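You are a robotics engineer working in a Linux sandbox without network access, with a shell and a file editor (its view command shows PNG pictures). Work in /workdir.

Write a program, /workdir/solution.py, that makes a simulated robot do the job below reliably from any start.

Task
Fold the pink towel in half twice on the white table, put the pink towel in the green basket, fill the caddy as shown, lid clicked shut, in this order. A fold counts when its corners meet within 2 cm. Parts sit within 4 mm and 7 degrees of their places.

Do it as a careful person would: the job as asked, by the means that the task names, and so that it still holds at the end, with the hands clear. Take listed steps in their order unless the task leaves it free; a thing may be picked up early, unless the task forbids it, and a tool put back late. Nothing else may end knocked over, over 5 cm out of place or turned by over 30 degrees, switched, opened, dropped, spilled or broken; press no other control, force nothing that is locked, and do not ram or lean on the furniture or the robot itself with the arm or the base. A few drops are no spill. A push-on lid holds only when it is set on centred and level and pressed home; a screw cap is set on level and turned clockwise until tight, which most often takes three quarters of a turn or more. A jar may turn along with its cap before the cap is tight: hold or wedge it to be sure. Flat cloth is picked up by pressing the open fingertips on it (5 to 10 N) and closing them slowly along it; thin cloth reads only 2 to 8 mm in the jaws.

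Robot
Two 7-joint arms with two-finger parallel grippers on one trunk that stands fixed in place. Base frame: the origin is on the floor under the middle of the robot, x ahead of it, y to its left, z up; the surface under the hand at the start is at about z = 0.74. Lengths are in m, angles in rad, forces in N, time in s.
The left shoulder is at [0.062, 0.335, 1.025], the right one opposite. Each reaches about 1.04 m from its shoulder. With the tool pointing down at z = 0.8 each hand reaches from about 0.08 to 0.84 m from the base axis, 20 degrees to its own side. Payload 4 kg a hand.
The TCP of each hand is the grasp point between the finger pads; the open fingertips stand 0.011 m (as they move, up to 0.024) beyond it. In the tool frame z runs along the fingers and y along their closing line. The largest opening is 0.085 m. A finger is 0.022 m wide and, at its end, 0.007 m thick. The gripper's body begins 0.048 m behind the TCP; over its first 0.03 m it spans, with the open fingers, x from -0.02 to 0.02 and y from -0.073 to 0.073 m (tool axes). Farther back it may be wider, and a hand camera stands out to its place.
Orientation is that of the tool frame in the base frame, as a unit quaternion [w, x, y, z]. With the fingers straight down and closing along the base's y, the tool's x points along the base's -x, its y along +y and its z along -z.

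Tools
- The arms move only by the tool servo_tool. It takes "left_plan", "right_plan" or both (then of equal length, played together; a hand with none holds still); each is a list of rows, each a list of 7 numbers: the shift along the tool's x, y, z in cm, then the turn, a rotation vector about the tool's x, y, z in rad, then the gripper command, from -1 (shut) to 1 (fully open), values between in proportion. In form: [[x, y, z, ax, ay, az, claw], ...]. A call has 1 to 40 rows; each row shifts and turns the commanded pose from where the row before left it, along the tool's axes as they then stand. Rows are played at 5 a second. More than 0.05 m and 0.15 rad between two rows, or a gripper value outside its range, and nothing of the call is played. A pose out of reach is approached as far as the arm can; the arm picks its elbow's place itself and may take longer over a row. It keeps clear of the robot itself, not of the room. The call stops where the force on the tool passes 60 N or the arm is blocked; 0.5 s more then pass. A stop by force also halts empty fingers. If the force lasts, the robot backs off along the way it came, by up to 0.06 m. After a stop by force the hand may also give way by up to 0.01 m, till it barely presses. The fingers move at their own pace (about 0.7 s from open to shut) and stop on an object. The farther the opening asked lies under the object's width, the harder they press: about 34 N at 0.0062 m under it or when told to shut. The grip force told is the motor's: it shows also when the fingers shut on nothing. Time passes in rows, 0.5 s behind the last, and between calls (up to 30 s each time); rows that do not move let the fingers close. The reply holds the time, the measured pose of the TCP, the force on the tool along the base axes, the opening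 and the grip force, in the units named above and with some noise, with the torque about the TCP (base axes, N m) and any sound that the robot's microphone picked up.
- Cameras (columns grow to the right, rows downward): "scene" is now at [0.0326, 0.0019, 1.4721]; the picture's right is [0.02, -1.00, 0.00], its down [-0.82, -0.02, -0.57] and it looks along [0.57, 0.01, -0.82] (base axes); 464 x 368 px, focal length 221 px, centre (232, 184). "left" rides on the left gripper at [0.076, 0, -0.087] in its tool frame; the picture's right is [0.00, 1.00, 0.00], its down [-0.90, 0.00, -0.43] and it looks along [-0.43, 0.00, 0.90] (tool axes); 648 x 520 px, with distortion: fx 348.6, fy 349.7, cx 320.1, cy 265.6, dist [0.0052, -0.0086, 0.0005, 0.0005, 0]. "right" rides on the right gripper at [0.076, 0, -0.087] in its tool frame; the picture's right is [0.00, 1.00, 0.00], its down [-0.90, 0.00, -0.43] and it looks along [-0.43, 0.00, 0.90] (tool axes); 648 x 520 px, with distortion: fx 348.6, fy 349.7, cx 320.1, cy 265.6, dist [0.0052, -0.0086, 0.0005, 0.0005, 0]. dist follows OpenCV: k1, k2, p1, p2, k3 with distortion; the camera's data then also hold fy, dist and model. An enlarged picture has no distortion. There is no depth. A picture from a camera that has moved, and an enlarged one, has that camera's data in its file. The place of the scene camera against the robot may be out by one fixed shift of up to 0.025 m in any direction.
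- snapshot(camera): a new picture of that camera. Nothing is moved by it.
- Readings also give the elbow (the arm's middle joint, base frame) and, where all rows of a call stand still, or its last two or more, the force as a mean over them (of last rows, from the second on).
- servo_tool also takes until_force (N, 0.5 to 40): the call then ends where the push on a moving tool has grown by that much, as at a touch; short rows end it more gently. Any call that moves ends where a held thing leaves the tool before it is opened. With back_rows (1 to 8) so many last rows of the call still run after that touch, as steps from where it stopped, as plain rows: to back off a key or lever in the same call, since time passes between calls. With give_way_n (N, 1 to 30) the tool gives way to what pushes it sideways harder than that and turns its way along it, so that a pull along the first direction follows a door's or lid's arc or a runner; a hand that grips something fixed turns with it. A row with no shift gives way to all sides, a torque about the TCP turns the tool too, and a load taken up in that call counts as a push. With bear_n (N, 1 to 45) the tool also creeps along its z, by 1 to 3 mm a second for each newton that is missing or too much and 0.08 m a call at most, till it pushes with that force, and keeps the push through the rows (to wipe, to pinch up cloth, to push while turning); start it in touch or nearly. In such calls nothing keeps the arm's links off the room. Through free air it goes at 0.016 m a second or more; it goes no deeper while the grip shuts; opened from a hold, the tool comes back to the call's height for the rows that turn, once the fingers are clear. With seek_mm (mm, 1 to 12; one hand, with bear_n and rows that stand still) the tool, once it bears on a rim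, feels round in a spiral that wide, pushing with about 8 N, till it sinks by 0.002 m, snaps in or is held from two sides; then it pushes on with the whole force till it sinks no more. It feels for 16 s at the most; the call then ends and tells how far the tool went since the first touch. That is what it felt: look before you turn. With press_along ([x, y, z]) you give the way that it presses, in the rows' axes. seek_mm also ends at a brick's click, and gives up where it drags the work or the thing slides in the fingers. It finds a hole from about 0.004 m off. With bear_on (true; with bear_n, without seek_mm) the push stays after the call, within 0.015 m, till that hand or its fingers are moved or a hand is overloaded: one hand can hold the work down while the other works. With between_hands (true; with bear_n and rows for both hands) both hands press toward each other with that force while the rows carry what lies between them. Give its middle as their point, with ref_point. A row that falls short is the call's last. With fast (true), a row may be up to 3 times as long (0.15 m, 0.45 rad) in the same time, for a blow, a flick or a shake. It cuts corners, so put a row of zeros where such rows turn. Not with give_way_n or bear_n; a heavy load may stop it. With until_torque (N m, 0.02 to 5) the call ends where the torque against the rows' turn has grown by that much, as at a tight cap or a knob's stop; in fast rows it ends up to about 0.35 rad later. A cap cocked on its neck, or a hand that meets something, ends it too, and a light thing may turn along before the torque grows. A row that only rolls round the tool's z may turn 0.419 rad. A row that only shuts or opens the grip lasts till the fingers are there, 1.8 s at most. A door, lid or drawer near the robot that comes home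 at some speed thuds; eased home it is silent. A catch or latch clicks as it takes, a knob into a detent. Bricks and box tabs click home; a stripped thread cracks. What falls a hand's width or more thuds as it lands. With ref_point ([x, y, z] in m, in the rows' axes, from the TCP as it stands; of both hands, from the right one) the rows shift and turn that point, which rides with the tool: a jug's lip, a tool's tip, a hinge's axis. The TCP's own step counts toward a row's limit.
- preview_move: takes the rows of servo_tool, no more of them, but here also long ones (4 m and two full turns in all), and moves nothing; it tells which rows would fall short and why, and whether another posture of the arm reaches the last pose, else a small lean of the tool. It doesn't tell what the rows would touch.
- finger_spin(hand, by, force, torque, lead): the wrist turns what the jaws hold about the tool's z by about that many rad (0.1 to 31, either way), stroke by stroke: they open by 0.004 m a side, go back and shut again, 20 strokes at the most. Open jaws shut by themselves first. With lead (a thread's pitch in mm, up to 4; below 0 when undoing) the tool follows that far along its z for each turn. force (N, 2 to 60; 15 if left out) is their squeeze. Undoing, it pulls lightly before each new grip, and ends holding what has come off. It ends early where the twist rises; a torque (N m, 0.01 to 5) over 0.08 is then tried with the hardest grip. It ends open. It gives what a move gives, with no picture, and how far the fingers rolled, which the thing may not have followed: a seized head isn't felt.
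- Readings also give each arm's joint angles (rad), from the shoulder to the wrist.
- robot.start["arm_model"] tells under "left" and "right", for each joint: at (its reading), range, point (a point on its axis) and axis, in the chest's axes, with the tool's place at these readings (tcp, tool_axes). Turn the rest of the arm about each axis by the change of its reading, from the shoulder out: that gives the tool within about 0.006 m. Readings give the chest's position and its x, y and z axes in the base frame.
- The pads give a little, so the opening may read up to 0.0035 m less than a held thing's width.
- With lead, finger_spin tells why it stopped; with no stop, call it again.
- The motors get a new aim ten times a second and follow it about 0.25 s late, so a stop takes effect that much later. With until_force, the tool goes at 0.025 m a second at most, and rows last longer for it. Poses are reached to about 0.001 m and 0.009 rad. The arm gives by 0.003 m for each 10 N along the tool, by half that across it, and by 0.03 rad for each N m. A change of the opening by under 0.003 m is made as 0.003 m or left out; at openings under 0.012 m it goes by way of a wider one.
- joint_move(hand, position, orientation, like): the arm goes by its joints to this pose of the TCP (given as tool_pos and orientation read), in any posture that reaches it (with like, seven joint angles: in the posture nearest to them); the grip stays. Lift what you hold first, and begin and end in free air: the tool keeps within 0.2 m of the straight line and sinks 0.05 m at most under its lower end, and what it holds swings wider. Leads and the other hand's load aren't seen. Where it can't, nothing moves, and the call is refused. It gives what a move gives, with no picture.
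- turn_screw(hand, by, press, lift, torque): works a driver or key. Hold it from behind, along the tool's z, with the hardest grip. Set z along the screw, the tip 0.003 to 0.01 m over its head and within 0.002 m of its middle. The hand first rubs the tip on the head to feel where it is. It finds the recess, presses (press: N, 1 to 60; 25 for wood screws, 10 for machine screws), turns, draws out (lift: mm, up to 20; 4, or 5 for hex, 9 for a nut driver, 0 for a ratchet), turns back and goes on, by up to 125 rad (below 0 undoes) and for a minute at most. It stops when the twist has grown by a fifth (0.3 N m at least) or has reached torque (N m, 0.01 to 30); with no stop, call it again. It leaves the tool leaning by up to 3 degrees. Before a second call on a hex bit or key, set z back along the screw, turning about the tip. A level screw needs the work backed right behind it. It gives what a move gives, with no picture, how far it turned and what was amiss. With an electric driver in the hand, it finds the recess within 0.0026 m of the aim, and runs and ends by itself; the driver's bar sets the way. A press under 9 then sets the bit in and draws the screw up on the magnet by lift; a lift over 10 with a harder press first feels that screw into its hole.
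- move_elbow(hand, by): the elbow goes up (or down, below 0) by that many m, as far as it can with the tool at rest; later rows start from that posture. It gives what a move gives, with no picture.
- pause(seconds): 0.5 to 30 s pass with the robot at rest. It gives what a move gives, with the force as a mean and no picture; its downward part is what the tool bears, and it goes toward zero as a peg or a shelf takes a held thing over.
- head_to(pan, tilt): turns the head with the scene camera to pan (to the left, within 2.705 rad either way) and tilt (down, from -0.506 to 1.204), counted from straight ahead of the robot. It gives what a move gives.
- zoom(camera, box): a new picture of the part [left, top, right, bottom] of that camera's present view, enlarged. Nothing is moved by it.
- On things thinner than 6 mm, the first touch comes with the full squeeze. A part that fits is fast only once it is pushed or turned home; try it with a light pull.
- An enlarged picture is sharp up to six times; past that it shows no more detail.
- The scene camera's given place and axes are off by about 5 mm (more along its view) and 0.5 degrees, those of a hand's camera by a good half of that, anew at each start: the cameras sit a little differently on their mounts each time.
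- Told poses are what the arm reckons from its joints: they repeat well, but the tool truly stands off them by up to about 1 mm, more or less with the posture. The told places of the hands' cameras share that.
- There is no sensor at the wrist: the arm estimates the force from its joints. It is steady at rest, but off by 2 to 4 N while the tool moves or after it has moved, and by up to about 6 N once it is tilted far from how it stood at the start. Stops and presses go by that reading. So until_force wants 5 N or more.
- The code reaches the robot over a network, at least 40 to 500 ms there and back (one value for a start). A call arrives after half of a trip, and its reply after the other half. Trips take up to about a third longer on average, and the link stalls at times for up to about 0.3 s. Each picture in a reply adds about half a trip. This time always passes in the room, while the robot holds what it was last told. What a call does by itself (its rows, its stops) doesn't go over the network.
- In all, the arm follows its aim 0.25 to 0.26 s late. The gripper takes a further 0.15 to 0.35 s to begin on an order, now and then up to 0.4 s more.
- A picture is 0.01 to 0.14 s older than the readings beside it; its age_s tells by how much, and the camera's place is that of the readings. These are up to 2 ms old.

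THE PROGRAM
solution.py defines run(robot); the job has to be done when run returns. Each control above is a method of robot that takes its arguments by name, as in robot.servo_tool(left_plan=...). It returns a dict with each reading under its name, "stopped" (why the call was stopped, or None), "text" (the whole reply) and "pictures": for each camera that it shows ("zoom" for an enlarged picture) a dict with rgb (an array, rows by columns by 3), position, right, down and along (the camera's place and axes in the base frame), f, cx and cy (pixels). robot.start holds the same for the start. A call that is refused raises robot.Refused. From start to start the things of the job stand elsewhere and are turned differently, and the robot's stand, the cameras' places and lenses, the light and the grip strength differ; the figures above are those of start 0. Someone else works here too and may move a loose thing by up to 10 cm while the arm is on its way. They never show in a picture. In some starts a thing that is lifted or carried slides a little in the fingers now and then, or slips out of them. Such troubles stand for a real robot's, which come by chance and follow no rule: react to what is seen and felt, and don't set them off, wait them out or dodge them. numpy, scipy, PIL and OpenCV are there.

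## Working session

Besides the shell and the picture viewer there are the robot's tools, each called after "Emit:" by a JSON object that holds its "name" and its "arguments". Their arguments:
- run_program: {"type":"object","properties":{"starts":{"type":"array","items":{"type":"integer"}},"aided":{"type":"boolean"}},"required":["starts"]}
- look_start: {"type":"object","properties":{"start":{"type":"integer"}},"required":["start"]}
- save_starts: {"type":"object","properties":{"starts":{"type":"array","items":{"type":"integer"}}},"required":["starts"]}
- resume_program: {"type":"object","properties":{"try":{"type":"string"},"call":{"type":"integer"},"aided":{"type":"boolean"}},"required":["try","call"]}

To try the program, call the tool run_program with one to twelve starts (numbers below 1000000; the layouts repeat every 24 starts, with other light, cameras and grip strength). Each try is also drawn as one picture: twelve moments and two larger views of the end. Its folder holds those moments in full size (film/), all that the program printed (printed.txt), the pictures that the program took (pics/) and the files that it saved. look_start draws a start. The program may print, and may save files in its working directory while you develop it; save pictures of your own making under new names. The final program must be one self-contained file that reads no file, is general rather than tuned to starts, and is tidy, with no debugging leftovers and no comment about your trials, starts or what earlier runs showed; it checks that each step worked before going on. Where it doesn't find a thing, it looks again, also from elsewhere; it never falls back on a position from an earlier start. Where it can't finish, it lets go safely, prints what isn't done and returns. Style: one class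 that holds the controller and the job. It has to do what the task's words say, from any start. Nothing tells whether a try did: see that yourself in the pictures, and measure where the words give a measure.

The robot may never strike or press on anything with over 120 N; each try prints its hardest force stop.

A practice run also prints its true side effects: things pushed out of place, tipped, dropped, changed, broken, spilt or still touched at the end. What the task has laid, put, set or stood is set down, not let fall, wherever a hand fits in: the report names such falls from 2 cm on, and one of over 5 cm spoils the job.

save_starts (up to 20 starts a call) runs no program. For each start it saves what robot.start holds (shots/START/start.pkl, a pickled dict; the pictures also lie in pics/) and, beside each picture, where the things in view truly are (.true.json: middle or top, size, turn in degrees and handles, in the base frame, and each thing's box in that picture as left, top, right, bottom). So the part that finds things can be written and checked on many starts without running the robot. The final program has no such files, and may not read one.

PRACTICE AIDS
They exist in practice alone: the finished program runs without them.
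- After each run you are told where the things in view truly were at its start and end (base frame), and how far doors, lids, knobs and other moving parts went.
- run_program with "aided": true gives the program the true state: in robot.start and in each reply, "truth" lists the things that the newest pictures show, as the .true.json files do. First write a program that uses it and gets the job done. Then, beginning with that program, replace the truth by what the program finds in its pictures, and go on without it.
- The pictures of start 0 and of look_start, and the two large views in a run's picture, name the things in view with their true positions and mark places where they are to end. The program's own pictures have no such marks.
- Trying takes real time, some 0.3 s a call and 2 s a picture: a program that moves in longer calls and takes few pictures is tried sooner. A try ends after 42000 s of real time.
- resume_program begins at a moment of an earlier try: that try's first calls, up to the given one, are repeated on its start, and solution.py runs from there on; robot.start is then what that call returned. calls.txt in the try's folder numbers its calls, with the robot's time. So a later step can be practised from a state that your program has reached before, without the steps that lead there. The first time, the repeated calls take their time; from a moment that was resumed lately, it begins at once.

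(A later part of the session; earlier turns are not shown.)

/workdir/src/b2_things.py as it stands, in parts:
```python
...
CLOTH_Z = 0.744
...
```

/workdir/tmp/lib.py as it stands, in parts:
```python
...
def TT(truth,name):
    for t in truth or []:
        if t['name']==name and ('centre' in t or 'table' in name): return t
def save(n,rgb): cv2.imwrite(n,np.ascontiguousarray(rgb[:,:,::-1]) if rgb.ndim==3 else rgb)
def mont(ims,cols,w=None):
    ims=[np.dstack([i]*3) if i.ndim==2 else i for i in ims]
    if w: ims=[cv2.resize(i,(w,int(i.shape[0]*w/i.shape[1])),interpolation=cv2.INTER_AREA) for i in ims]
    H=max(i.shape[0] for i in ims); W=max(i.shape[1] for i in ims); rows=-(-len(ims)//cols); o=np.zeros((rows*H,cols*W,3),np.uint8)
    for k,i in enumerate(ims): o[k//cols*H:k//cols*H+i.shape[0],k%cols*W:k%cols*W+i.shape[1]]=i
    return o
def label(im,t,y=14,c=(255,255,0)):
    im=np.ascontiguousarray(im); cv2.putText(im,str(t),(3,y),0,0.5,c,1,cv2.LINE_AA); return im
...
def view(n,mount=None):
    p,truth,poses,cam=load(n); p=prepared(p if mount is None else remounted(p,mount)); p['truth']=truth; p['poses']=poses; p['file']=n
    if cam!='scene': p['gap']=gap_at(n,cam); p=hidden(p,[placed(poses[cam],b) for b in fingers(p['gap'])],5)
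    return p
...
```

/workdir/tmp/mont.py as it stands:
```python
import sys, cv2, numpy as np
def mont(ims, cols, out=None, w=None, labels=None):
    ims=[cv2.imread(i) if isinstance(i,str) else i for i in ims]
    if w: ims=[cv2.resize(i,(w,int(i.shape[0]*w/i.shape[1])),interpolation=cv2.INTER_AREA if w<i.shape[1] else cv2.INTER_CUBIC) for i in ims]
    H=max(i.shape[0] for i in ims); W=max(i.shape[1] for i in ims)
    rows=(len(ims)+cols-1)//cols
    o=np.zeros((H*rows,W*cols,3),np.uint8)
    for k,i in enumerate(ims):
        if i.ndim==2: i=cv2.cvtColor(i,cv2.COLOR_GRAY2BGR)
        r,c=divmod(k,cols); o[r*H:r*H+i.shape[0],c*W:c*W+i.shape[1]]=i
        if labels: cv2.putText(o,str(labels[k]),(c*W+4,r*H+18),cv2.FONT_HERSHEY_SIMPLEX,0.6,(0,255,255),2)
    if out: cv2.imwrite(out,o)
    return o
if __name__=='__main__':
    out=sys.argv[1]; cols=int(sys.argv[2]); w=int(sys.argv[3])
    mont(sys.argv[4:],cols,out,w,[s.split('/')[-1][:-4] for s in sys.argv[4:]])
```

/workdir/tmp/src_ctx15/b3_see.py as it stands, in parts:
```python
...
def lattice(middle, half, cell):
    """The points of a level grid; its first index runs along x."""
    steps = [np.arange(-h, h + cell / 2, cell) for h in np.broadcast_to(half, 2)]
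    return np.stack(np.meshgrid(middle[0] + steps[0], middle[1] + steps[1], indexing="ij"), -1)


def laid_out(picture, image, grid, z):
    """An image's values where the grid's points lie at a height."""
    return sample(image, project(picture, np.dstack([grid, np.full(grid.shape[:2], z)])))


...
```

Emit:
{"name": "resume_program", "arguments": {"try": "068_start21", "call": 133, "aided": true}}

```text
start 21: the program ran to its end; ended at 462 s after 44 calls; force stops 0; side effects: none; picture: runs/072_start21/film.png
truly, at the start (base frame, m): pink towel middle [0.563, -0.029, 0.757], its own corners [[0.592, -0.018, 0.743], [0.5, 0.065, 0.744], [0.497, -0.156, 0.743], [0.674, -0.138, 0.745]], 43% lying open; white table top [0.78, -0.31, 0.74], turned -90.0 degrees; green basket top [0.527, 0.315, 0.744], turned -82.0 degrees; wash caddy middle [0.687, 0.014, 0.758], turned 101.0 degrees; blue soap dish middle [0.465, -0.299, 0.754], turned -89.0 degrees; yellow soap middle [0.466, -0.412, 0.757], turned -89.0 degrees; red tooth mug middle [0.679, -0.319, 0.788], turned 158.0 degrees; toothpaste tube middle [0.52, -0.183, 0.802], turned 123.0 degrees; wooden comb middle [0.614, -0.412, 0.819], turned -89.0 degrees; orange toothbrush middle [0.668, -0.427, 0.833], turned -89.0 degrees; soap dish lid middle [0.578, -0.326, 0.755], turned 76.0 degrees; green basket middle [0.527, 0.315, 0.76], turned -82.0 degrees; grey toiletries tray middle [0.56, -0.353, 0.762], turned -89.0 degrees
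truly, at the end (base frame, m): pink towel middle [0.582, -0.024, 0.752], its own corners [[0.636, -0.101, 0.743], [0.634, -0.112, 0.758], [0.65, -0.103, 0.753], [0.645, -0.098, 0.748]], 28% lying open; white table top [0.78, -0.31, 0.74], turned -90.0 degrees; green basket top [0.527, 0.315, 0.744], turned -82.0 degrees; wash caddy middle [0.487, -0.687, 0.758], turned -90.0 degrees; blue soap dish middle [0.465, -0.299, 0.754], turned -89.0 degrees; yellow soap middle [0.466, -0.412, 0.757], turned -89.0 degrees; red tooth mug middle [0.679, -0.319, 0.788], turned 158.0 degrees; toothpaste tube middle [0.633, -0.613, 0.802], turned 90.0 degrees; wooden comb middle [0.614, -0.412, 0.819], turned -89.0 degrees; orange toothbrush middle [0.668, -0.427, 0.833], turned -89.0 degrees; soap dish lid middle [0.578, -0.326, 0.755], turned 76.0 degrees; wash caddy leaflet middle [0.937, -0.035, 0.873], turned -105.0 degrees; grey toiletries tray middle [0.56, -0.353, 0.762], turned -89.0 degrees; green basket middle [0.527, 0.315, 0.76], turned -82.0 degrees
```

```bash
cd /workdir; cut -c1-260 runs/072_start21/log.txt | grep -v TOWEL; cd runs/072_start21/my; python3 ../../../tmp/mont.py /workdir/tmp/m.png 4 480 *.png
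```

```text
[2 345s r5]  ## fold1 D-A [5 -8 4] C-B [0 -9 12] AB 255
[14 381s r184]  rectangle ([0.4313 0.0605] [0.4451 -0.1139] [0.7053 -0.0933] [0.6914 0.0812]) sides [0.261 0.175 0.261 0.175]
[14 381s r184]  ## fold1 D-A [-7 -5 4] C-B [-9 -1 11] AB 254
[14 381s r184]  ## rect seen-true [-4 -4] [3 1] [-2 -5] [-11 -6] sides [261 175 261 175]
[21 410s r386]   gather (0.0115 0.0111) ([0.5666 0.0415 0.7466] [0.5748 -0.0741 0.7484])
[21 410s r386]  take_corners gaps (0.0115 0.0111) bite (0 0) shift [-0.0141 0.0079]
[22 412s r442]  carry (0.0107 0.0088) ([0.5637 0.0438 0.8875] [0.5727 -0.0753 0.8848])
[23 412s r450]  ## hang gap 0.0107 ADCB [12 -145 -108] [16 -147 -96] [-6 -147 -98] [4 -137 -110] A-D 6 B-C 0 C-D 1
[24 417s r550]  carry (0.0084 0.008) ([0.7068 0.0387 0.8836] [0.7066 -0.0808 0.8847])
[26 418s r588]  ## leant gap 0.0084 ADCB [34 -149 -91] [37 -162 -53] [3 -147 -100] [10 -144 -98] A-D 3 B-C -2 C-D -2
[28 424s r694]  carry (0.008 0.008) ([0.5374 0.0397 0.7563] [0.5393 -0.0802 0.7556])
[40 456s r804]  rectangle ([0.521 0.0682] [0.512 -0.1065] [0.6418 -0.1132] [0.6508 0.0616]) sides [0.13 0.175 0.13 0.175]
[40 456s r804]  ## fold2 gap 0.0853 A [44 -114 -169] A-D [16 9 -5]=18 B-C [9 3 5]=9 B-A [-5 5 -5]=7 C-D [2 11 -15]=11 spread 18
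[44 462s r821]  check_corners <tip=[0.6502 -0.1106] inward=[-0.6726 0.74]>
```

View /workdir/tmp/m.png

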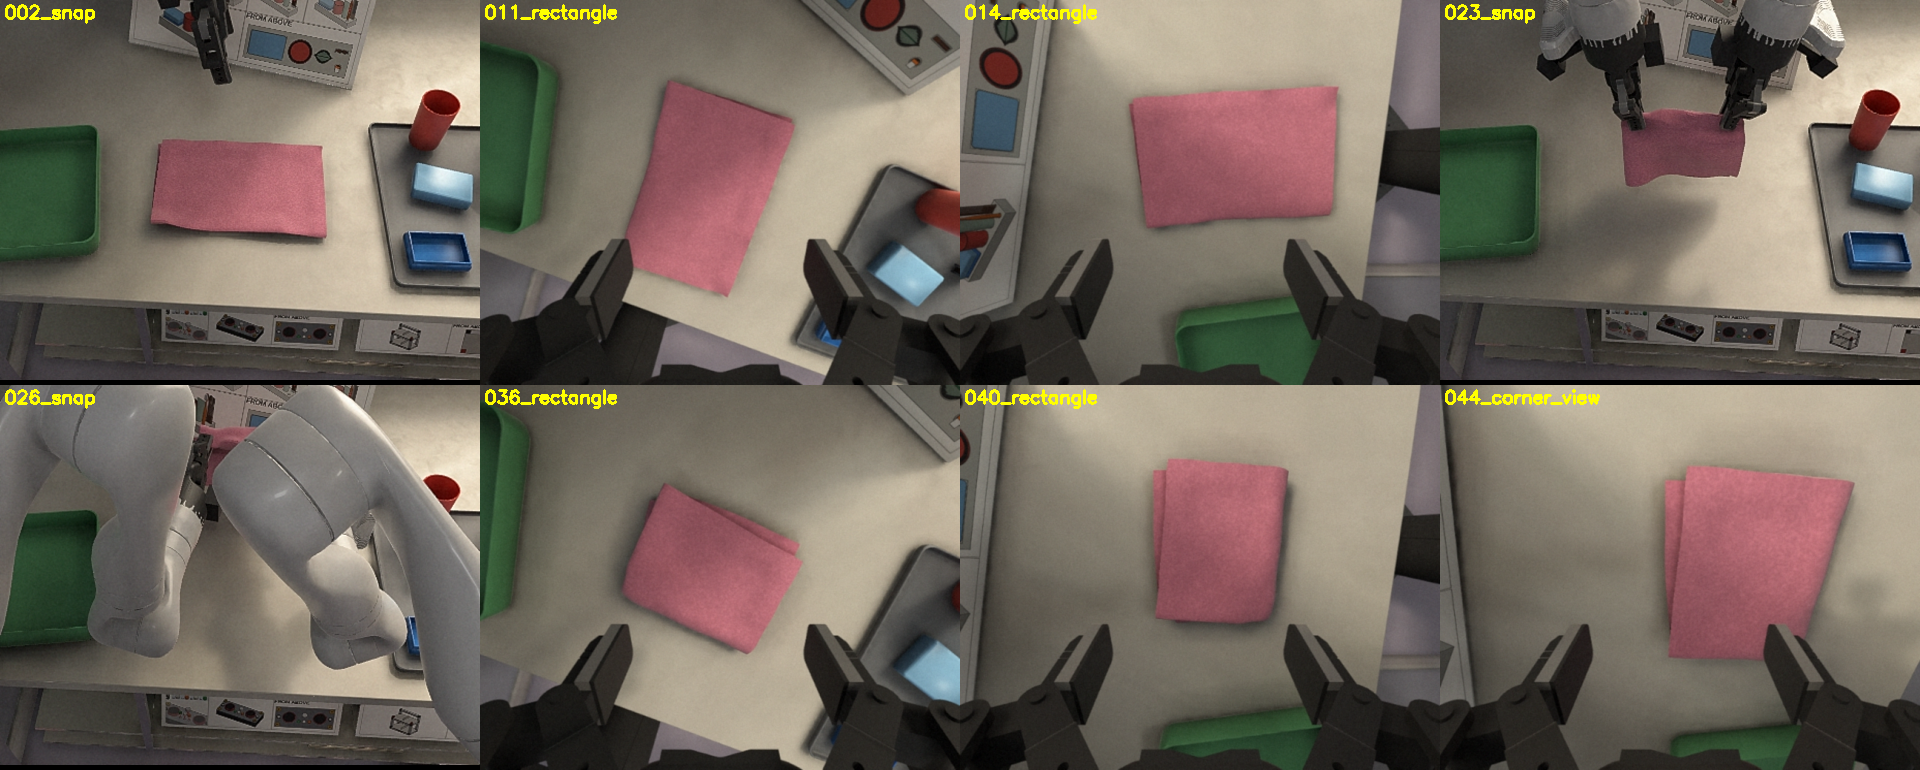

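```bash
cd /workdir; grep -E "gather|## flat|## fold1" runs/067_start21/log.txt runs/068_start21/log.txt | cut -c1-200; for n in 18 8 5 0 12; do echo == $n; grep -E "!!|END|lift_towel|hang_anew|move_caddy|spread_out|hang_and_lay|put_in_basket|opposite_corner|near_corners|## f|> " runs/066_start$n/log.txt | cut -c1-170; done
```

```text
runs/067_start21/log.txt:[8 264s r57]  ## flat [0.402 0.118 0.749] [0.728 0.108 0.743] [0.726 -0.151 0.749] [0.391 -0.125 0.747]
runs/067_start21/log.txt:[15 291s r175]   gather (0.0063 0.0044) ([0.5751 0.0659 0.7434] [0.5727 -0.1022 0.7437])
runs/067_start21/log.txt:[29 332s r436]  ## fold1 D-A [-27 -9 7] C-B [-30 -9 9] AB 256
runs/067_start21/log.txt:[35 350s r595]   gather (0.0097) ([0.6262 -0.0244 0.7457])
runs/068_start21/log.txt:[8 264s r59]  ## flat [0.402 0.118 0.749] [0.728 0.108 0.743] [0.726 -0.151 0.749] [0.391 -0.125 0.747]
runs/068_start21/log.txt:[15 292s r193]   gather (0.0048 0.0071) ([0.5619 0.0652 0.7434] [0.5601 -0.1033 0.7433])
runs/068_start21/log.txt:[33 344s r614]  ## fold1 D-A [5 -8 4] C-B [0 -9 12] AB 255
runs/068_start21/log.txt:[39 361s r741]   gather (0.0111) ([0.6156 -0.0213 0.7467])
== 18
[27 54s r153]     close_in mug 0 -> 0.3927 [0.6739 0.056 0.8053]
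[33 69s r214]    > servo_tool stopped in row 14 (right hand): the force on the tool changed by as much as was asked; the commanded pose now 
[45 98s r294]  lift_towel
[47 100s r300]   lift_by <tip=[0.5084 0.1601] inward=[-0.11 0.9939] angle=1.35 flaw=0.0007501> <> [0.5659 0.2812]
[50 110s r329]     seen_anew left [0.5084 0.1601] -> <tip=[0.5004 0.1692] inward=[-0.004 1] angle=1.544 flaw=0.001995>
[52 113s r348]     > servo_tool stopped in row 4 (left hand): the force on the tool changed by as much as was asked; the commanded pose now li
[56 118s r376]     seen_anew left [0.5004 0.1692] -> <tip=[0.4985 0.171] inward=[0.1373 0.9905] angle=1.846 flaw=0.001395>
[58 122s r401]     > servo_tool stopped in row 4 (left hand): the force on the tool changed by as much as was asked; the commanded pose now li
[62 127s r433]     seen_anew left [0.4985 0.171] -> <tip=[0.4993 0.1706] inward=[0.1145 0.9934] angle=1.842 flaw=0.001465>
[64 130s r455]     > servo_tool stopped in row 5 (left hand): the force on the tool changed by as much as was asked; the commanded pose now li
[66 136s r509]    !! take_corners RuntimeError("the towel's corner could not be gripped")
[66 136s r509]   !! lift_by RuntimeError("the towel's corner could not be gripped")
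[69 145s r534]   lift_by <tip=[0.4401 0.2319] inward=[0.9725 0.2329] angle=2.325 flaw=0.0003937> <> [0.5574 0.2899]
[72 150s r549]     seen_anew left [0.4401 0.2319] -> <tip=[0.441 0.2255] inward=[0.9683 0.2498] angle=2.151 flaw=0.0003442>
[77 165s r721]  move_caddy
[88 184s r905]    close_in caddy 0 -> 3.142 [0.6225 0.2619 0.7527]
[94 200s r1140]   > servo_tool stopped in row 14 (right hand): the force on the tool changed by as much as was asked; the commanded pose now 
[98 211s r1342]  opposite_corner
[103 224s r1553]   lift_towel [0.5738 0.3236]
[106 232s r1576]    lift_by <tip=[0.5832 0.3237] inward=[0.1154 0.9933] angle=1.817 flaw=0.0004187> <> [0.5728 0.5017]
[109 241s r1603]      seen_anew left [0.5832 0.3237] -> <tip=[0.5794 0.3136] inward=[0.257 0.9664] angle=1.671 flaw=0.000531>
[115 259s r1818]      > move_elbow left hand out of reach, approached as far as the arm can: row 1
[117 265s r1909]     > move_elbow left hand out of reach, approached as far as the arm can: row 1
[118 265s r1913]  spread_out <tip=[0.5453 0.2353] inward=[0.0441 0.999] angle=1.567 flaw=0.0002366>
[121 271s r2003]    seen_anew right [0.5453 0.2353] -> <tip=[0.5468 0.2371] inward=[0.0322 0.9995] angle=1.565 flaw=0.0001695>
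[127 308s r2479]    > move_elbow left hand out of reach, approached as far as the arm can: row 1
[135 329s r2662]    seen_anew right [0.5453 0.376] -> <tip=[0.544 0.3744] inward=[0.9887 -0.1501] angle=1.964 flaw=0.002352>
[137 333s r2686]    > servo_tool right hand out of reach, approached as far as the arm can: row 4 (row 4: joint 4 at its end (1 is at the shoul
[143 347s r2817]    seen_anew right [0.544 0.3744] -> <tip=[0.5446 0.3744] inward=[0.9912 -0.1322] angle=1.932 flaw=0.002226>
[145 350s r2840]    > servo_tool right hand out of reach, approached as far as the arm can: row 4 (row 4: joint 4 at its end (1 is at the shoul
[152 365s r2988]    !! seen_anew RuntimeError("the towel's corner is gone")
[152 365s r2988]   !! take_corners RuntimeError("the towel's corner is gone")
[152 365s r2988]  !! spread_out RuntimeError("the towel's corner is gone")
[152 365s r2988]  hang_anew
[157 379s r3121]  opposite_corner
[159 384s r3172]  spread_out <tip=[0.5395 0.2271] inward=[0.1924 0.9813] angle=1.565 flaw=0.0003548>
[162 390s r3229]    seen_anew right [0.5395 0.2271] -> <tip=[0.5416 0.2283] inward=[0.1856 0.9826] angle=1.532 flaw=0.0002207>
[175 441s r4035]    !! seen_anew RuntimeError("the towel's corner is gone")
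[175 441s r4035]   !! take_corners RuntimeError("the towel's corner is gone")
[175 441s r4035]  !! spread_out RuntimeError("the towel's corner is gone")
[175 441s r4035]  hang_anew
[180 456s r4320]  opposite_corner
[185 469s r4551]   lift_towel [0.5428 0.2356]
[188 476s r4581]    lift_by <tip=[0.5447 0.2318] inward=[0.1438 0.9896] angle=1.53 flaw=0.0003916> <> [0.5649 0.4328]
[191 485s r4624]      seen_anew left [0.5447 0.2318] -> <tip=[0.5463 0.2322] inward=[0.1468 0.9892] angle=1.499 flaw=0.000325>
[197 509s r5067]      > move_elbow left hand out of reach, approached as far as the arm can: row 1
[199 514s r5165]  spread_out <tip=[0.5415 0.2437] inward=[-0.1648 0.9863] angle=1.581 flaw=0.0004258>
[202 520s r5294]    seen_anew right [0.5415 0.2437] -> <tip=[0.5406 0.2433] inward=[-0.1612 0.9869] angle=1.532 flaw=0.0002727>
[214 563s r6328]    seen_anew left [0.5214 0.2696] -> <tip=[0.5178 0.269] inward=[0.9652 0.2616] angle=1.605 flaw=0.0003306>
[218 579s r6694]   hang_and_lay
[220 588s r6922]     > move_elbow left hand out of reach, approached as far as the arm can: row 1
[221 588s r6929]    near_corners (<tip=[0.5241 0.4133] inward=[0.8289 -0.5594] angle=1.528 flaw=0.0008573> <tip=[0.5962 0.1697] inward=[0.2629 0.9648] angle=1.823 flaw=0.
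[223 595s r7123]    near_corners (<tip=[0.511 0.4179] inward=[0.8423 -0.5391] angle=1.545 flaw=0.0008277> <tip=[0.5951 0.1682] inward=[0.2773 0.9608] angle=1.845 flaw=0.0
[225 602s r7320]    near_corners (<tip=[0.4892 0.4048] inward=[0.8738 -0.4863] angle=1.543 flaw=0.0003729> <tip=[0.5965 0.1683] inward=[0.3222 0.9467] angle=1.742 flaw=0.
[225 602s r7320]   !! hang_and_lay RuntimeError('the towel does not come to lie flat')
[225 602s r7320]  !! spread_out RuntimeError('the towel does not come to lie flat')
[225 602s r7320]  hang_anew
[226 606s r7387]   > servo_tool right hand out of reach, approached as far as the arm can: row 1 (row 1: the arm is stretched; short by 0.0 m 
[230 618s r7611]  opposite_corner
[232 623s r7705]  spread_out <tip=[0.5558 0.2357] inward=[0.1455 0.9894] angle=1.645 flaw=0.0001545>
[235 630s r7774]    seen_anew right [0.5558 0.2357] -> <tip=[0.5572 0.2368] inward=[0.1298 0.9915] angle=1.628 flaw=0.0001742>
[247 665s r8145]    seen_anew left [0.528 0.2833] -> <tip=[0.5272 0.2786] inward=[0.9909 0.1344] angle=1.62 flaw=0.000178>
[251 675s r8286]   hang_and_lay
[253 683s r8399]     > move_elbow left hand out of reach, approached as far as the arm can: row 1
[254 683s r8403]    near_corners (None None)
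[256 690s r8499]    near_corners (None None)
[258 698s r8586]    near_corners (None None)
[258 698s r8586]   !! hang_and_lay RuntimeError('the towel does not come to lie flat')
[258 698s r8586]  !! spread_out RuntimeError('the towel does not come to lie flat')
[259 702s r8633]   > servo_tool stopped in row 15 (left hand): the force on the tool changed by as much as was asked; the commanded pose now l
[260 703s r8642]   > move_elbow left hand out of reach, approached as far as the arm can: row 1
[262 707s r8680]   > move_elbow left hand out of reach, approached as far as the arm can: row 1
[265 714s r8727]  END Traceback (most recent call last):
    self.hang_anew()
== 8
[27 51s r147]     close_in mug 0 -> 0.7854 [0.6673 -0.3175 0.8045]
[33 66s r200]    > servo_tool stopped in row 15 (right hand): the force on the tool changed by as much as was asked; the commanded pose now 
[45 93s r273]  lift_towel
[47 94s r279]   lift_by <tip=[0.5777 -0.1475] inward=[0.2788 0.9603] angle=1.506 flaw=0.0004439> <> [0.6125 -0.0142]
[50 102s r299]     !! seen_anew RuntimeError("the towel's corner is gone")
[50 102s r299]    !! take_corners RuntimeError("the towel's corner is gone")
[50 102s r299]   !! lift_by RuntimeError("the towel's corner is gone")
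[53 110s r320]   lift_by <tip=[0.5163 -0.0683] inward=[0.8875 0.4607] angle=2.157 flaw=0.000507> <> [0.6124 -0.0141]
[56 115s r336]     !! seen_anew RuntimeError("the towel's corner is gone")
[56 115s r336]    !! take_corners RuntimeError("the towel's corner is gone")
[56 115s r336]   !! lift_by RuntimeError("the towel's corner is gone")
[59 120s r350]   lift_by <tip=[0.6121 0.026] inward=[0 -1]> <> [0.6121 -0.014]
[63 130s r401]     > servo_tool stopped in row 8 (left hand): the force on the tool changed by as much as was asked; the commanded pose now li
[70 143s r553]     > servo_tool stopped in row 8 (left hand): the force on the tool changed by as much as was asked; the commanded pose now li
[77 160s r749]     > servo_tool stopped in row 8 (left hand): the force on the tool changed by as much as was asked; the commanded pose now li
[80 174s r935]  move_caddy
[91 192s r1296]    close_in caddy 0 -> 0 [0.6449 -0.1058 0.7485]
[94 197s r1416]   > servo_tool heard: thud | stopped in row 6 (right hand): the held thing left the tool; the commanded pose is now the measured one
[98 218s r1762]    > servo_tool stopped in row 6 (left hand): the force on the tool changed by as much as was asked; the commanded pose now li
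[112 244s r1935]    close_in caddy 0 -> 0 [0.6047 -0.099 0.748]
[122 267s r2026]  opposite_corner
[123 273s r2044]    !! carry RuntimeError('the towel slipped')
[123 273s r2044]   !! trail RuntimeError('the towel slipped')
[123 273s r2044]  !! opposite_corner RuntimeError('the towel slipped')
[123 273s r2044]  hang_anew
[123 273s r2044]   lift_towel
[126 280s r2062]    lift_by <tip=[0.4708 0.1148] inward=[0.6481 0.7615] angle=2.131 flaw=0.0009036> <> [0.5271 0.1916]
[129 286s r2082]      !! seen_anew RuntimeError("the towel's corner is gone")
[129 286s r2082]     !! take_corners RuntimeError("the towel's corner is gone")
[129 286s r2082]    !! lift_by RuntimeError("the towel's corner is gone")
[132 292s r2099]    lift_by <tip=[0.5962 0.2347] inward=[-0.9601 0.2798] angle=1.544 flaw=0.00181> <> [0.5271 0.1918]
[135 297s r2109]      seen_anew left [0.5962 0.2347] -> <tip=[0.5749 0.2202] inward=[-0.9846 0.1749] angle=0.7517 flaw=0.005011>
[140 310s r2319]  opposite_corner
[148 330s r2549]   lift_towel [0.5705 -0.1655]
[151 336s r2569]    lift_by <tip=[0.5687 -0.1661] inward=[0.5093 0.8606] angle=1.657 flaw=0.000474> <> [0.5469 -0.0248]
[154 344s r2587]      seen_anew left [0.5687 -0.1661] -> <tip=[0.5826 -0.1594] inward=[0.4706 0.8823] angle=1.702 flaw=0.00136>
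[165 380s r2910]    > move_elbow left hand out of reach, approached as far as the arm can: row 1
[165 380s r2910]   lift_towel [0.5445 -0.0405]
[168 386s r2928]    lift_by <tip=[0.4864 0.0805] inward=[0.6071 0.7946] angle=1.807 flaw=0.0008515> <> [0.5507 0.1291]
[171 392s r2949]      seen_anew left [0.4864 0.0805] -> <tip=[0.4812 0.084] inward=[0.5674 0.8235] angle=2.105 flaw=0.0007923>
[184 432s r3374]   lift_towel [0.4915 -0.1255]
[187 438s r3390]    lift_by <tip=[0.4962 -0.1272] inward=[-0.3993 0.9168] angle=1.61 flaw=0.0003387> <> [0.5247 0.0256]
[190 443s r3406]      seen_anew left [0.4962 -0.1272] -> <tip=[0.5113 -0.1292] inward=[-0.4123 0.9111] angle=1.62 flaw=0.0002208>
[195 454s r3530]      > servo_tool stopped in row 13 (left hand): the held thing left the tool; the commanded pose is now the measured one
[195 454s r3530]     !! carry RuntimeError('the towel slipped')
[195 454s r3530]    !! lift_by RuntimeError('the towel slipped')
[198 458s r3553]    lift_by <tip=[0.529 -0.097] inward=[0.1403 0.9901] angle=1.509 flaw=0.0009608> <> [0.5367 0.014]
[201 466s r3591]      seen_anew left [0.529 -0.097] -> <tip=[0.5266 -0.1018] inward=[0.137 0.9906] angle=1.56 flaw=0.0003703>
[208 488s r4059]     > move_elbow left hand out of reach, approached as far as the arm can: row 1
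[215 502s r4379]   lift_towel [0.5595 -0.1405]
[218 508s r4405]    lift_by <tip=[0.5579 -0.141] inward=[0.4884 0.8726] angle=1.593 flaw=0.0006011> <> [0.566 0.0115]
[221 516s r4445]      seen_anew left [0.5579 -0.141] -> <tip=[0.5666 -0.1391] inward=[0.4162 0.9093] angle=1.691 flaw=0.0003173>
[228 538s r4885]  spread_out <tip=[0.5549 -0.1115] inward=[0.0413 0.9991] angle=1.551 flaw=0.000439>
[231 544s r5004]    seen_anew right [0.5549 -0.1115] -> <tip=[0.5563 -0.1168] inward=[0.0329 0.9995] angle=1.502 flaw=0.0003066>
[237 565s r5462]    > move_elbow left hand out of reach, approached as far as the arm can: row 1
[245 580s r5812]    seen_anew right [0.4961 0.0537] -> <tip=[0.4938 0.0536] inward=[0.9898 -0.1422] angle=1.621 flaw=0.0002742>
[249 589s r6029]   hang_and_lay
[251 596s r6220]    near_corners (<tip=[0.4699 0.0951] inward=[0.664 -0.7478] angle=1.53 flaw=0.0003523> <tip=[0.4549 -0.1655] inward=[0.7232 0.6906] angle=1.525 flaw=0.0
[265 637s r6768]  ## flat [0.392 0.078 0.744] [0.717 0.079 0.747] [0.728 -0.179 0.746] [0.393 -0.17 0.743]
[285 701s r7452]  ## fold1 D-A [6 1 11] C-B [10 -1 10] AB 256
[300 737s r7830]  !! rectangle RuntimeError('the towel does not lie as an even rectangle')
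[300 737s r7830]  ## fold2 A [0.659 -0.108 0.746] (in,left) D C B [-5 26 -3] [-5 26 15] [-25 16 9] spread 30
[301 738s r7833]  END Traceback (most recent call last):
    self.hang_anew()
== 5
[17 42s r117]  lift_towel
[19 44s r124]   lift_by <tip=[0.3606 -0.1351] inward=[0.3168 0.9485] angle=1.765 flaw=0.0004109> <> [0.4214 -0.0119]
[22 54s r153]     seen_anew left [0.3606 -0.1351] -> <tip=[0.3575 -0.1446] inward=[0.3614 0.9324] angle=1.875 flaw=0.0008378>
[27 78s r380]  move_caddy
[37 93s r525]    close_in caddy 0 -> 3.142 [0.5542 0.0377 0.7477]
[47 125s r838]  opposite_corner
[49 130s r896]  spread_out <tip=[0.3843 0.0089] inward=[0.0309 0.9995] angle=1.07 flaw=0.002456>
[52 136s r965]    seen_anew right [0.3843 0.0089] -> <tip=[0.3742 0.0082] inward=[0.1095 0.994] angle=1.064 flaw=0.003662>
[58 154s r1325]    > move_elbow left hand out of reach, approached as far as the arm can: row 1
[66 174s r1615]    seen_anew right [0.4057 0.163] -> <tip=[0.4157 0.1616] inward=[0.9873 -0.159] angle=1.625 flaw=0.0001705>
[70 186s r1789]   hang_and_lay
[72 193s r1945]    near_corners (<tip=[0.3569 0.2063] inward=[0.6125 -0.7904] angle=1.65 flaw=0.0002712> <tip=[0.3354 -0.0546] inward=[0.7163 0.6978] angle=1.61 flaw=0.00
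[84 227s r2222]  !! rectangle RuntimeError('the towel does not lie as an even rectangle')
[84 227s r2222]  ## flat [0.277 0.209 0.764] [0.592 0.196 0.75] [0.595 -0.059 0.746] [0.266 -0.007 0.743]
[84 227s r2222]  hang_anew
[84 227s r2222]   lift_towel
[86 232s r2241]    lift_by <tip=[0.2635 -0.0054] inward=[0.8536 0.521] angle=1.618 flaw=0.0004666> <> [0.4415 0.0832]
[89 241s r2270]      seen_anew left [0.2635 -0.0054] -> <tip=[0.2633 -0.0065] inward=[0.8747 0.4846] angle=1.584 flaw=0.00028>
< truncated lines 168-172 >
...ay
[117 327s r3182]    near_corners (<tip=[0.3528 0.2283] inward=[0.5732 -0.8194] angle=1.595 flaw=0.0002993> <tip=[0.3217 -0.0344] inward=[0.7582 0.6521] angle=1.58 flaw=0.
[131 370s r3511]  ## flat [0.258 0.202 0.743] [0.581 0.211 0.743] [0.594 -0.048 0.745] [0.256 -0.044 0.743]
[146 426s r4150]   > move_elbow left hand out of reach, approached as far as the arm can: row 1
[152 443s r4234]  ## fold1 D-A [12 -4 1] C-B [6 -7 6] AB 254
[156 456s r4312]   > servo_tool stopped in row 7 (left hand): the force on the tool changed by as much as was asked; the commanded pose now li
[162 473s r4698]   > move_elbow left hand out of reach, approached as far as the arm can: row 1
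[164 476s r4750]  > move_elbow left hand out of reach, approached as far as the arm can: row 1
[169 487s r4798]  !! rectangle RuntimeError('the towel does not lie as an even rectangle')
[169 487s r4798]  ## fold2 A [0.513 -0.011 0.743] (in,left) D C B [8 30 0] [19 37 15] [-4 28 11] spread 42
[169 487s r4798]  hang_anew
[169 487s r4798]   lift_towel
[172 494s r4837]    lift_by <tip=[0.4037 -0.0368] inward=[0.3379 0.9412] angle=1.727 flaw=0.0002693> <> [0.4462 0.0558]
[175 504s r4886]      seen_anew left [0.4037 -0.0368] -> <tip=[0.3976 -0.0443] inward=[0.3651 0.931] angle=1.859 flaw=0.0003194>
[180 526s r5348]  opposite_corner
[189 550s r5838]    > move_elbow left hand out of reach, approached as far as the arm can: row 1
[189 550s r5838]   lift_towel [0.398 -0.0091]
[192 556s r5871]    lift_by <tip=[0.3288 -0.0056] inward=[0.5931 0.8051] angle=1.505 flaw=0.0009024> <> [0.3905 0.1359]
[195 566s r5918]      seen_anew left [0.3288 -0.0056] -> <tip=[0.3356 -0.0096] inward=[0.5372 0.8435] angle=1.413 flaw=0.002198>
[205 602s r6582]   lift_towel [0.343 0.0439]
[208 608s r6613]    lift_by <tip=[0.3406 0.0431] inward=[0.6593 0.7518] angle=1.54 flaw=0.0002152> <> [0.4071 0.2009]
[211 617s r6652]      seen_anew left [0.3406 0.0431] -> <tip=[0.3436 0.0404] inward=[0.669 0.7433] angle=1.531 flaw=0.0002641>
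[218 641s r7094]  spread_out <tip=[0.354 0.0005] inward=[0.4293 0.9032] angle=1.548 flaw=0.0003934>
[221 646s r7184]    seen_anew right [0.354 0.0005] -> <tip=[0.3539 0.0034] inward=[0.4552 0.8904] angle=1.5 flaw=0.0002375>
[234 681s r7809]    seen_anew right [0.3964 0.1593] -> <tip=[0.4007 0.1609] inward=[0.9872 -0.1594] angle=1.57 flaw=0.0001988>
[238 692s r7916]   hang_and_lay
[240 699s r8017]    near_corners (None None)
[242 707s r8102]    near_corners (None None)
[244 715s r8233]    near_corners (None None)
[244 715s r8233]   !! hang_and_lay RuntimeError('the towel does not come to lie flat')
[244 715s r8233]  !! spread_out RuntimeError('the towel does not come to lie flat')
[245 719s r8300]   > servo_tool stopped in row 15 (left hand): the force on the tool changed by as much as was asked; the commanded pose now l
[249 729s r8397]  END Traceback (most recent call last):
    self.hang_anew()
== 0
[27 54s r155]     close_in mug 0 -> 0 [0.6585 -0.2605 0.8045]
[33 69s r213]    > servo_tool stopped in row 14 (right hand): the force on the tool changed by as much as was asked; the commanded pose now 
[45 102s r308]  lift_towel
[47 104s r315]   lift_by <tip=[0.4626 -0.1811] inward=[0.0105 0.9999] angle=1.592 flaw=0.0002353> <> [0.512 -0.0596]
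[50 114s r343]     seen_anew left [0.4626 -0.1811] -> <tip=[0.4396 -0.1768] inward=[-0.0079 1] angle=1.6 flaw=0.0002535>
[56 134s r513]     > move_elbow left hand out of reach, approached as far as the arm can: row 1
[56 134s r513]  move_caddy
[67 152s r694]    close_in caddy 0 -> 3.142 [0.6566 -0.0081 0.7487]
[73 168s r844]   > servo_tool stopped in row 14 (right hand): the force on the tool changed by as much as was asked; the commanded pose now 
[77 181s r973]  opposite_corner
[79 188s r1088]     > move_elbow left hand out of reach, approached as far as the arm can: row 1
[80 188s r1094]  spread_out <tip=[0.4969 -0.0387] inward=[0.1708 0.9853] angle=1.671 flaw=0.0004364>
[83 194s r1204]    seen_anew right [0.4969 -0.0387] -> <tip=[0.4937 -0.041] inward=[0.2005 0.9797] angle=1.615 flaw=0.0002184>
[89 212s r1539]    > move_elbow left hand out of reach, approached as far as the arm can: row 1
[97 230s r1752]    seen_anew right [0.4691 0.0932] -> <tip=[0.4726 0.0893] inward=[0.9946 -0.1041] angle=1.611 flaw=0.0002639>
[101 240s r1912]   hang_and_lay
[103 248s r2019]    near_corners (<tip=[0.4451 0.1689] inward=[0.5853 -0.8108] angle=1.631 flaw=0.000344> <tip=[0.408 -0.0926] inward=[0.7488 0.6628] angle=1.55 flaw=0.00
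[115 280s r2253]  !! rectangle RuntimeError('the towel does not lie as an even rectangle')
[115 280s r2253]  ## flat [0.343 0.138 0.762] [0.614 0.127 0.743] [0.679 -0.111 0.747] [0.342 -0.104 0.747]
[115 280s r2253]  hang_anew
[115 280s r2253]   lift_towel
[117 285s r2268]    lift_by <tip=[0.3402 -0.1024] inward=[0.7358 0.6772] angle=1.654 flaw=0.0003336> <> [0.5083 0.015]
[120 293s r2292]      seen_anew left [0.3402 -0.1024] -> <tip=[0.3391 -0.1026] inward=[0.7558 0.6548] angle=1.519 flaw=0.0002393>
[125 310s r2449]  opposite_corner
[127 316s r2509]     > move_elbow left hand out of reach, approached as far as the arm can: row 1
[128 316s r2512]  spread_out <tip=[0.4542 -0.0383] inward=[-0.4805 0.877] angle=1.501 flaw=0.0004189>
[131 325s r2567]    seen_anew right [0.4542 -0.0383] -> <tip=[0.4489 -0.0402] inward=[-0.4656 0.885] angle=1.574 flaw=0.0002419>
[143 360s r2883]    seen_anew left [0.4512 -0.024] -> <tip=[0.4516 -0.0305] inward=[0.9865 0.1635] angle=1.573 flaw=0.0002356>
[147 371s r2991]   hang_and_lay
[149 379s r3107]    near_corners (<tip=[0.4174 0.1124] inward=[0.7438 -0.6684] angle=1.524 flaw=0.0002671> <tip=[0.4384 -0.152] inward=[0.5785 0.8157] angle=1.589 flaw=0.
[161 411s r3351]  !! rectangle RuntimeError('the towel does not lie as an even rectangle')
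[161 411s r3351]  ## flat [0.357 0.129 0.768] [0.673 0.109 0.743] [0.611 -0.138 0.743] [0.333 -0.105 0.744]
[161 411s r3351]  hang_anew
[161 411s r3351]   lift_towel
[163 416s r3365]    lift_by <tip=[0.327 -0.1059] inward=[0.8504 0.5262] angle=1.623 flaw=0.0004293> <> [0.5069 -0.0026]
[166 424s r3385]      seen_anew left [0.327 -0.1059] -> <tip=[0.3315 -0.1045] inward=[0.8444 0.5358] angle=1.591 flaw=0.0002976>
[171 441s r3658]      > servo_tool stopped in row 17 (left hand): the held thing left the tool; the commanded pose is now the measured one
[171 441s r3658]     !! carry RuntimeError('the towel slipped')
[171 441s r3658]    !! lift_by RuntimeError('the towel slipped')
[174 446s r3696]    lift_by <tip=[0.3771 -0.0379] inward=[0.8027 0.5964] angle=0.8643 flaw=0.001122> <> [0.4864 0.0108]
[177 454s r3730]      seen_anew left [0.3771 -0.0379] -> <tip=[0.3816 -0.0337] inward=[0.9391 0.3436] angle=1.909 flaw=0.002253>
[182 471s r4108]  opposite_corner
[184 478s r4267]     > move_elbow left hand out of reach, approached as far as the arm can: row 1
[191 493s r4603]   lift_towel [0.5152 -0.0876]
[194 499s r4632]    lift_by <tip=[0.5367 -0.0889] inward=[-0.6866 0.7271] angle=1.444 flaw=0.0003126> <> [0.486 0.0623]
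[197 506s r4663]      seen_anew left [0.5367 -0.0889] -> <tip=[0.5312 -0.0847] inward=[-0.6715 0.741] angle=1.566 flaw=0.000376>
[207 537s r5236]   lift_towel [0.4422 0.0334]
[210 544s r5268]    lift_by <tip=[0.5759 0.202] inward=[-0.9993 -0.0371] angle=1.54 flaw=0.0008279> <> [0.4929 0.1635]
[213 550s r5296]      seen_anew left [0.5759 0.202] -> <tip=[0.5228 0.1899] inward=[-0.9448 0.3277] angle=2.394 flaw=0.0005466>
[215 552s r5309]      !! seen_anew RuntimeError("the towel's corner is gone")
[215 552s r5309]     !! take_corners RuntimeError("the towel's corner is gone")
[215 552s r5309]    !! lift_by RuntimeError("the towel's corner is gone")
[218 556s r5329]    lift_by <tip=[0.5297 0.036] inward=[-0.229 0.9734] angle=0.9063 flaw=0.0008486> <> [0.4929 0.1634]
[221 566s r5374]      seen_anew left [0.5297 0.036] -> <tip=[0.519 0.0217] inward=[-0.1746 0.9846] angle=0.7897 flaw=0.0003534>
[227 595s r5924]      > move_elbow left hand out of reach, approached as far as the arm can: row 1
[229 600s r6032]  spread_out <tip=[0.4995 -0.073] inward=[0.1851 0.9827] angle=1.621 flaw=0.0001905>
[232 606s r6148]    seen_anew right [0.4995 -0.073] -> <tip=[0.4985 -0.0716] inward=[0.1758 0.9844] angle=1.612 flaw=0.000173>
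[245 652s r7057]    seen_anew right [0.4605 0.0897] -> <tip=[0.4653 0.0865] inward=[0.9887 -0.1501] angle=1.664 flaw=0.0003205>
[249 663s r7292]   hang_and_lay
[251 670s r7455]    near_corners (<tip=[0.4492 0.1569] inward=[0.5695 -0.822] angle=1.638 flaw=0.0002517> <tip=[0.4089 -0.1039] inward=[0.7669 0.6418] angle=1.539 flaw=0.
[263 700s r7778]  !! rectangle RuntimeError('the towel does not lie as an even rectangle')
[263 700s r7778]  ## flat [0.355 0.122 0.763] [0.678 0.124 0.743] [0.68 -0.134 0.743] [0.342 -0.122 0.743]
[271 728s r7853]  END Traceback (most recent call last):
    self.hang_anew()
== 12
[27 57s r167]     close_in mug 0 -> 0.3927 [0.4882 -0.1695 0.8015]
[33 73s r227]    > servo_tool stopped in row 14 (right hand): the force on the tool changed by as much as was asked; the commanded pose now 
[37 81s r250]  lift_towel
[38 81s r252]   lift_by <tip=[0.3535 -0.1392] inward=[0.5342 0.8454] angle=1.586 flaw=0.0002411> <> [0.4438 -0.0209]
[41 89s r277]     seen_anew left [0.3535 -0.1392] -> <tip=[0.3549 -0.1371] inward=[0.5324 0.8465] angle=1.613 flaw=0.0002718>
[46 110s r470]  move_caddy
[57 126s r625]    close_in caddy 0 -> 3.142 [0.5893 0.0117 0.75]
[63 142s r788]   > servo_tool stopped in row 14 (right hand): the force on the tool changed by as much as was asked; the commanded pose now 
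[67 155s r902]  opposite_corner
[69 161s r979]     > move_elbow left hand out of reach, approached as far as the arm can: row 1
[70 161s r982]  spread_out <tip=[0.4633 -0.0779] inward=[-0.224 0.9746] angle=1.215 flaw=0.002779>
[73 169s r1082]    seen_anew right [0.4633 -0.0779] -> <tip=[0.4671 -0.0807] inward=[-0.3778 0.9259] angle=1.553 flaw=0.0003337>
[79 190s r1493]    > move_elbow left hand out of reach, approached as far as the arm can: row 1
[87 206s r1667]    seen_anew right [0.4057 0.1004] -> <tip=[0.3953 0.0927] inward=[0.994 -0.1092] angle=1.539 flaw=0.0003037>
[91 221s r1882]   hang_and_lay
[93 228s r2003]    near_corners (<tip=[0.3434 0.1119] inward=[0.7295 -0.684] angle=1.651 flaw=0.0004504> <tip=[0.3556 -0.1512] inward=[0.6467 0.7628] angle=1.487 flaw=0.0
[107 269s r2276]  ## flat [0.291 0.138 0.743] [0.622 0.109 0.743] [0.604 -0.148 0.746] [0.269 -0.104 0.747]
[127 337s r2669]  ## fold1 D-A [7 -5 3] C-B [10 -4 7] AB 257
[137 365s r2897]   > move_elbow left hand out of reach, approached as far as the arm can: row 1
[143 376s r2946]  !! rectangle RuntimeError('the towel does not lie as an even rectangle')
[143 376s r2946]  ## fold2 A [0.541 -0.066 0.743] (in,left) D C B [-3 29 0] [2 30 15] [-18 19 11] spread 30
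[143 376s r2946]  hang_anew
[143 376s r2946]   lift_towel
[146 383s r2966]    lift_by <tip=[0.3923 -0.0864] inward=[0.5143 0.8576] angle=1.711 flaw=0.0007397> <> [0.4643 -0.0093]
[149 392s r2990]      seen_anew left [0.3923 -0.0864] -> <tip=[0.3837 -0.0892] inward=[0.4269 0.9043] angle=2.006 flaw=0.0002191>
[154 407s r3163]  opposite_corner
[156 413s r3234]     > move_elbow left hand out of reach, approached as far as the arm can: row 1
[163 430s r3405]   lift_towel [0.4048 -0.0833]
[165 433s r3413]    > move_elbow left hand out of reach, approached as far as the arm can: row 1
[167 437s r3426]    lift_by <tip=[0.3746 -0.0802] inward=[0.1928 0.9812] angle=1.328 flaw=0.001758> <> [0.4198 0.0549]
[170 447s r3456]      seen_anew left [0.3746 -0.0802] -> <tip=[0.374 -0.08] inward=[0.1521 0.9884] angle=1.366 flaw=0.0009243>
[177 474s r4019]     > move_elbow left hand out of reach, approached as far as the arm can: row 1
[180 479s r4095]    > move_elbow left hand out of reach, approached as far as the arm can: row 1
[182 483s r4145]   lift_towel [0.4248 -0.0513]
[185 489s r4176]    lift_by <tip=[0.4226 -0.052] inward=[0.4848 0.8746] angle=1.636 flaw=0.0002858> <> [0.4336 0.1287]
[188 498s r4219]      seen_anew left [0.4226 -0.052] -> <tip=[0.4226 -0.0509] inward=[0.5339 0.8456] angle=1.566 flaw=0.000376>
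[193 512s r4499]      > servo_tool stopped in row 4 (left hand): the held thing left the tool; the commanded pose is now the measured one
[193 512s r4499]     !! carry RuntimeError('the towel slipped')
[193 512s r4499]    !! lift_by RuntimeError('the towel slipped')
[197 521s r4540]    lift_by <tip=[0.464 -0.0374] inward=[-0.7698 0.6383] angle=2.083 flaw=0.0002949> <> [0.433 0.129]
[200 526s r4564]      seen_anew left [0.464 -0.0374] -> <tip=[0.4239 -0.0549] inward=[0.4764 0.8792] angle=1.331 flaw=0.0007399>
[202 530s r4580]      seen_anew left [0.4239 -0.0549] -> <tip=[0.4232 -0.055] inward=[0.4767 0.879] angle=1.399 flaw=0.0003322>
[210 558s r5154]  spread_out <tip=[0.406 -0.0677] inward=[0.3169 0.9485] angle=0.9526 flaw=0.003227>
[213 564s r5258]    seen_anew right [0.406 -0.0677] -> <tip=[0.4061 -0.0744] inward=[0.3369 0.9415] angle=0.9478 flaw=0.0014>
[226 601s r6171]    seen_anew right [0.3978 0.0833] -> <tip=[0.3958 0.0778] inward=[0.9977 -0.0673] angle=1.654 flaw=0.0002049>
[230 616s r6529]   hang_and_lay
[232 624s r6725]    near_corners (<tip=[0.3679 0.1284] inward=[0.6005 -0.7996] angle=1.602 flaw=0.0002814> <tip=[0.3456 -0.1353] inward=[0.721 0.693] angle=1.531 flaw=0.0
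[244 653s r7159]  !! rectangle RuntimeError('the towel does not lie as an even rectangle')
[244 653s r7159]  ## flat [0.298 0.133 0.744] [0.593 0.127 0.743] [0.602 -0.131 0.743] [0.266 -0.118 0.748]
[244 653s r7159]  hang_anew
[244 653s r7159]   lift_towel
[246 658s r7187]    lift_by <tip=[0.264 -0.1219] inward=[0.7548 0.656] angle=1.67 flaw=0.0003441> <> [0.4384 -0.0059]
[249 667s r7232]      seen_anew left [0.264 -0.1219] -> <tip=[0.2675 -0.1195] inward=[0.7582 0.652] angle=1.557 flaw=0.000609>
[254 682s r7497]  opposite_corner
[256 688s r7619]     > move_elbow left hand out of reach, approached as far as the arm can: row 1
[257 688s r7624]  spread_out <tip=[0.3643 -0.0503] inward=[0.4409 0.8975] angle=1.609 flaw=0.0002375>
[260 693s r7697]    seen_anew right [0.3643 -0.0503] -> <tip=[0.3702 -0.0531] inward=[0.4494 0.8933] angle=1.576 flaw=0.0002992>
[266 714s r7933]    > move_elbow left hand out of reach, approached as far as the arm can: row 1
[273 731s r8074]    seen_anew left [0.3998 -0.0117] -> <tip=[0.4037 -0.0116] inward=[0.9963 0.0856] angle=1.618 flaw=0.0001811>
[277 745s r8257]   hang_and_lay
[279 752s r8350]    near_corners (<tip=[0.3562 0.134] inward=[0.6576 -0.7533] angle=1.561 flaw=0.000247> <tip=[0.3533 -0.1298] inward=[0.6639 0.7478] angle=1.657 flaw=0.0
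[291 786s r8575]  !! rectangle RuntimeError('the towel does not lie as an even rectangle')
[291 786s r8575]  ## flat [0.288 0.127 0.776] [0.606 0.132 0.743] [0.609 -0.127 0.743] [0.275 -0.107 0.746]
[291 786s r8575]  END Traceback (most recent call last):
    self.hang_anew()
```

```bash
cd /workdir; cat > tmp/fl.py <<'EOF'
exec(open('tmp/lib.py').read())
import re
cases=[]
for d in sorted(glob.glob('runs/066_*'))+['runs/068_start21','runs/060_start0']:
    log=open(d+'/log.txt').read().split('\n')
    files=sorted(glob.glob(d+'/my/*_rectangle.png'))
    for l in log:
        if '## flat' in l:
            n=int(l[1:].split()[0]); fs=[f for f in files if n-5<=int(f.split('/')[-1][:3])<=n]
            cases.append(fs)
pickle.dump(cases,open('tmp/flat.pkl','wb'))
ims=[]
for fs in cases:
    p=view(fs[0]); t=TT(p['truth'],'pink towel'); c=np.array(t['own_corners']); m=c[:,:2].mean(0)
    g=lattice(m,0.22,0.0012); im=np.dstack([laid_out(p,p['rgb'][:,:,k].astype(np.float32),g,CLOTH_Z) for k in range(3)]).clip(0,255).astype(np.uint8)
    im=np.ascontiguousarray(im)
    for x in c:
        i,j=np.unravel_index(np.argmin(np.linalg.norm(g-x[:2],axis=2)),g.shape[:2]); cv2.circle(im,(int(j),int(i)),3,(255,255,0),-1)
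    ims.append(label(im,fs[0].split('/')[1][4:]+' '+fs[0].split('/')[-1][:3]+' n%d'%len(fs)))
save('tmp/m.png',mont(ims,5))
print(len(cases))
EOF
python3 tmp/fl.py; grep -n "def lattice" -A22 src/b3_see.py
```

```text
17
88:def lattice(middle, half, cell):
89-    """The points of a level grid; its first index runs along x."""
90-    steps = [np.arange(-h, h + cell / 2, cell) for h in np.broadcast_to(half, 2)]
91-    return np.stack(np.meshgrid(middle[0] + steps[0], middle[1] + steps[1], indexing="ij"), -1)
92-
93-
94-def laid_out(picture, image, grid, z):
95-    """An image's values where the grid's points lie at a height."""
96-    return sample(image, project(picture, np.dstack([grid, np.full(grid.shape[:2], z)])))
97-
98-
99-def best_votes(grid, yaws, ballots, count):
100-    """The best places and yaws; ballots(yaw) gives maps over the grid, each with the offset at which it is read."""
101-    cell = grid[1, 0, 0] - grid[0, 0, 0]
102-    rows, columns = grid.shape[:2]
103-    best, best_yaw = np.full((rows, columns), -np.inf), np.zeros((rows, columns))
104-    for yaw in yaws:
105-        total = np.zeros((rows, columns), np.float32)
106-        for image, offset in ballots(yaw):
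107-            i, j = (int(round(v / cell)) for v in offset[:2])
108-            if abs(i) < rows and abs(j) < columns:
109-                total[max(-i, 0):rows - max(i, 0), max(-j, 0):columns - max(j, 0)] += \
110-                    image[max(i, 0):rows - max(-i, 0), max(j, 0):columns - max(-j, 0)]
```

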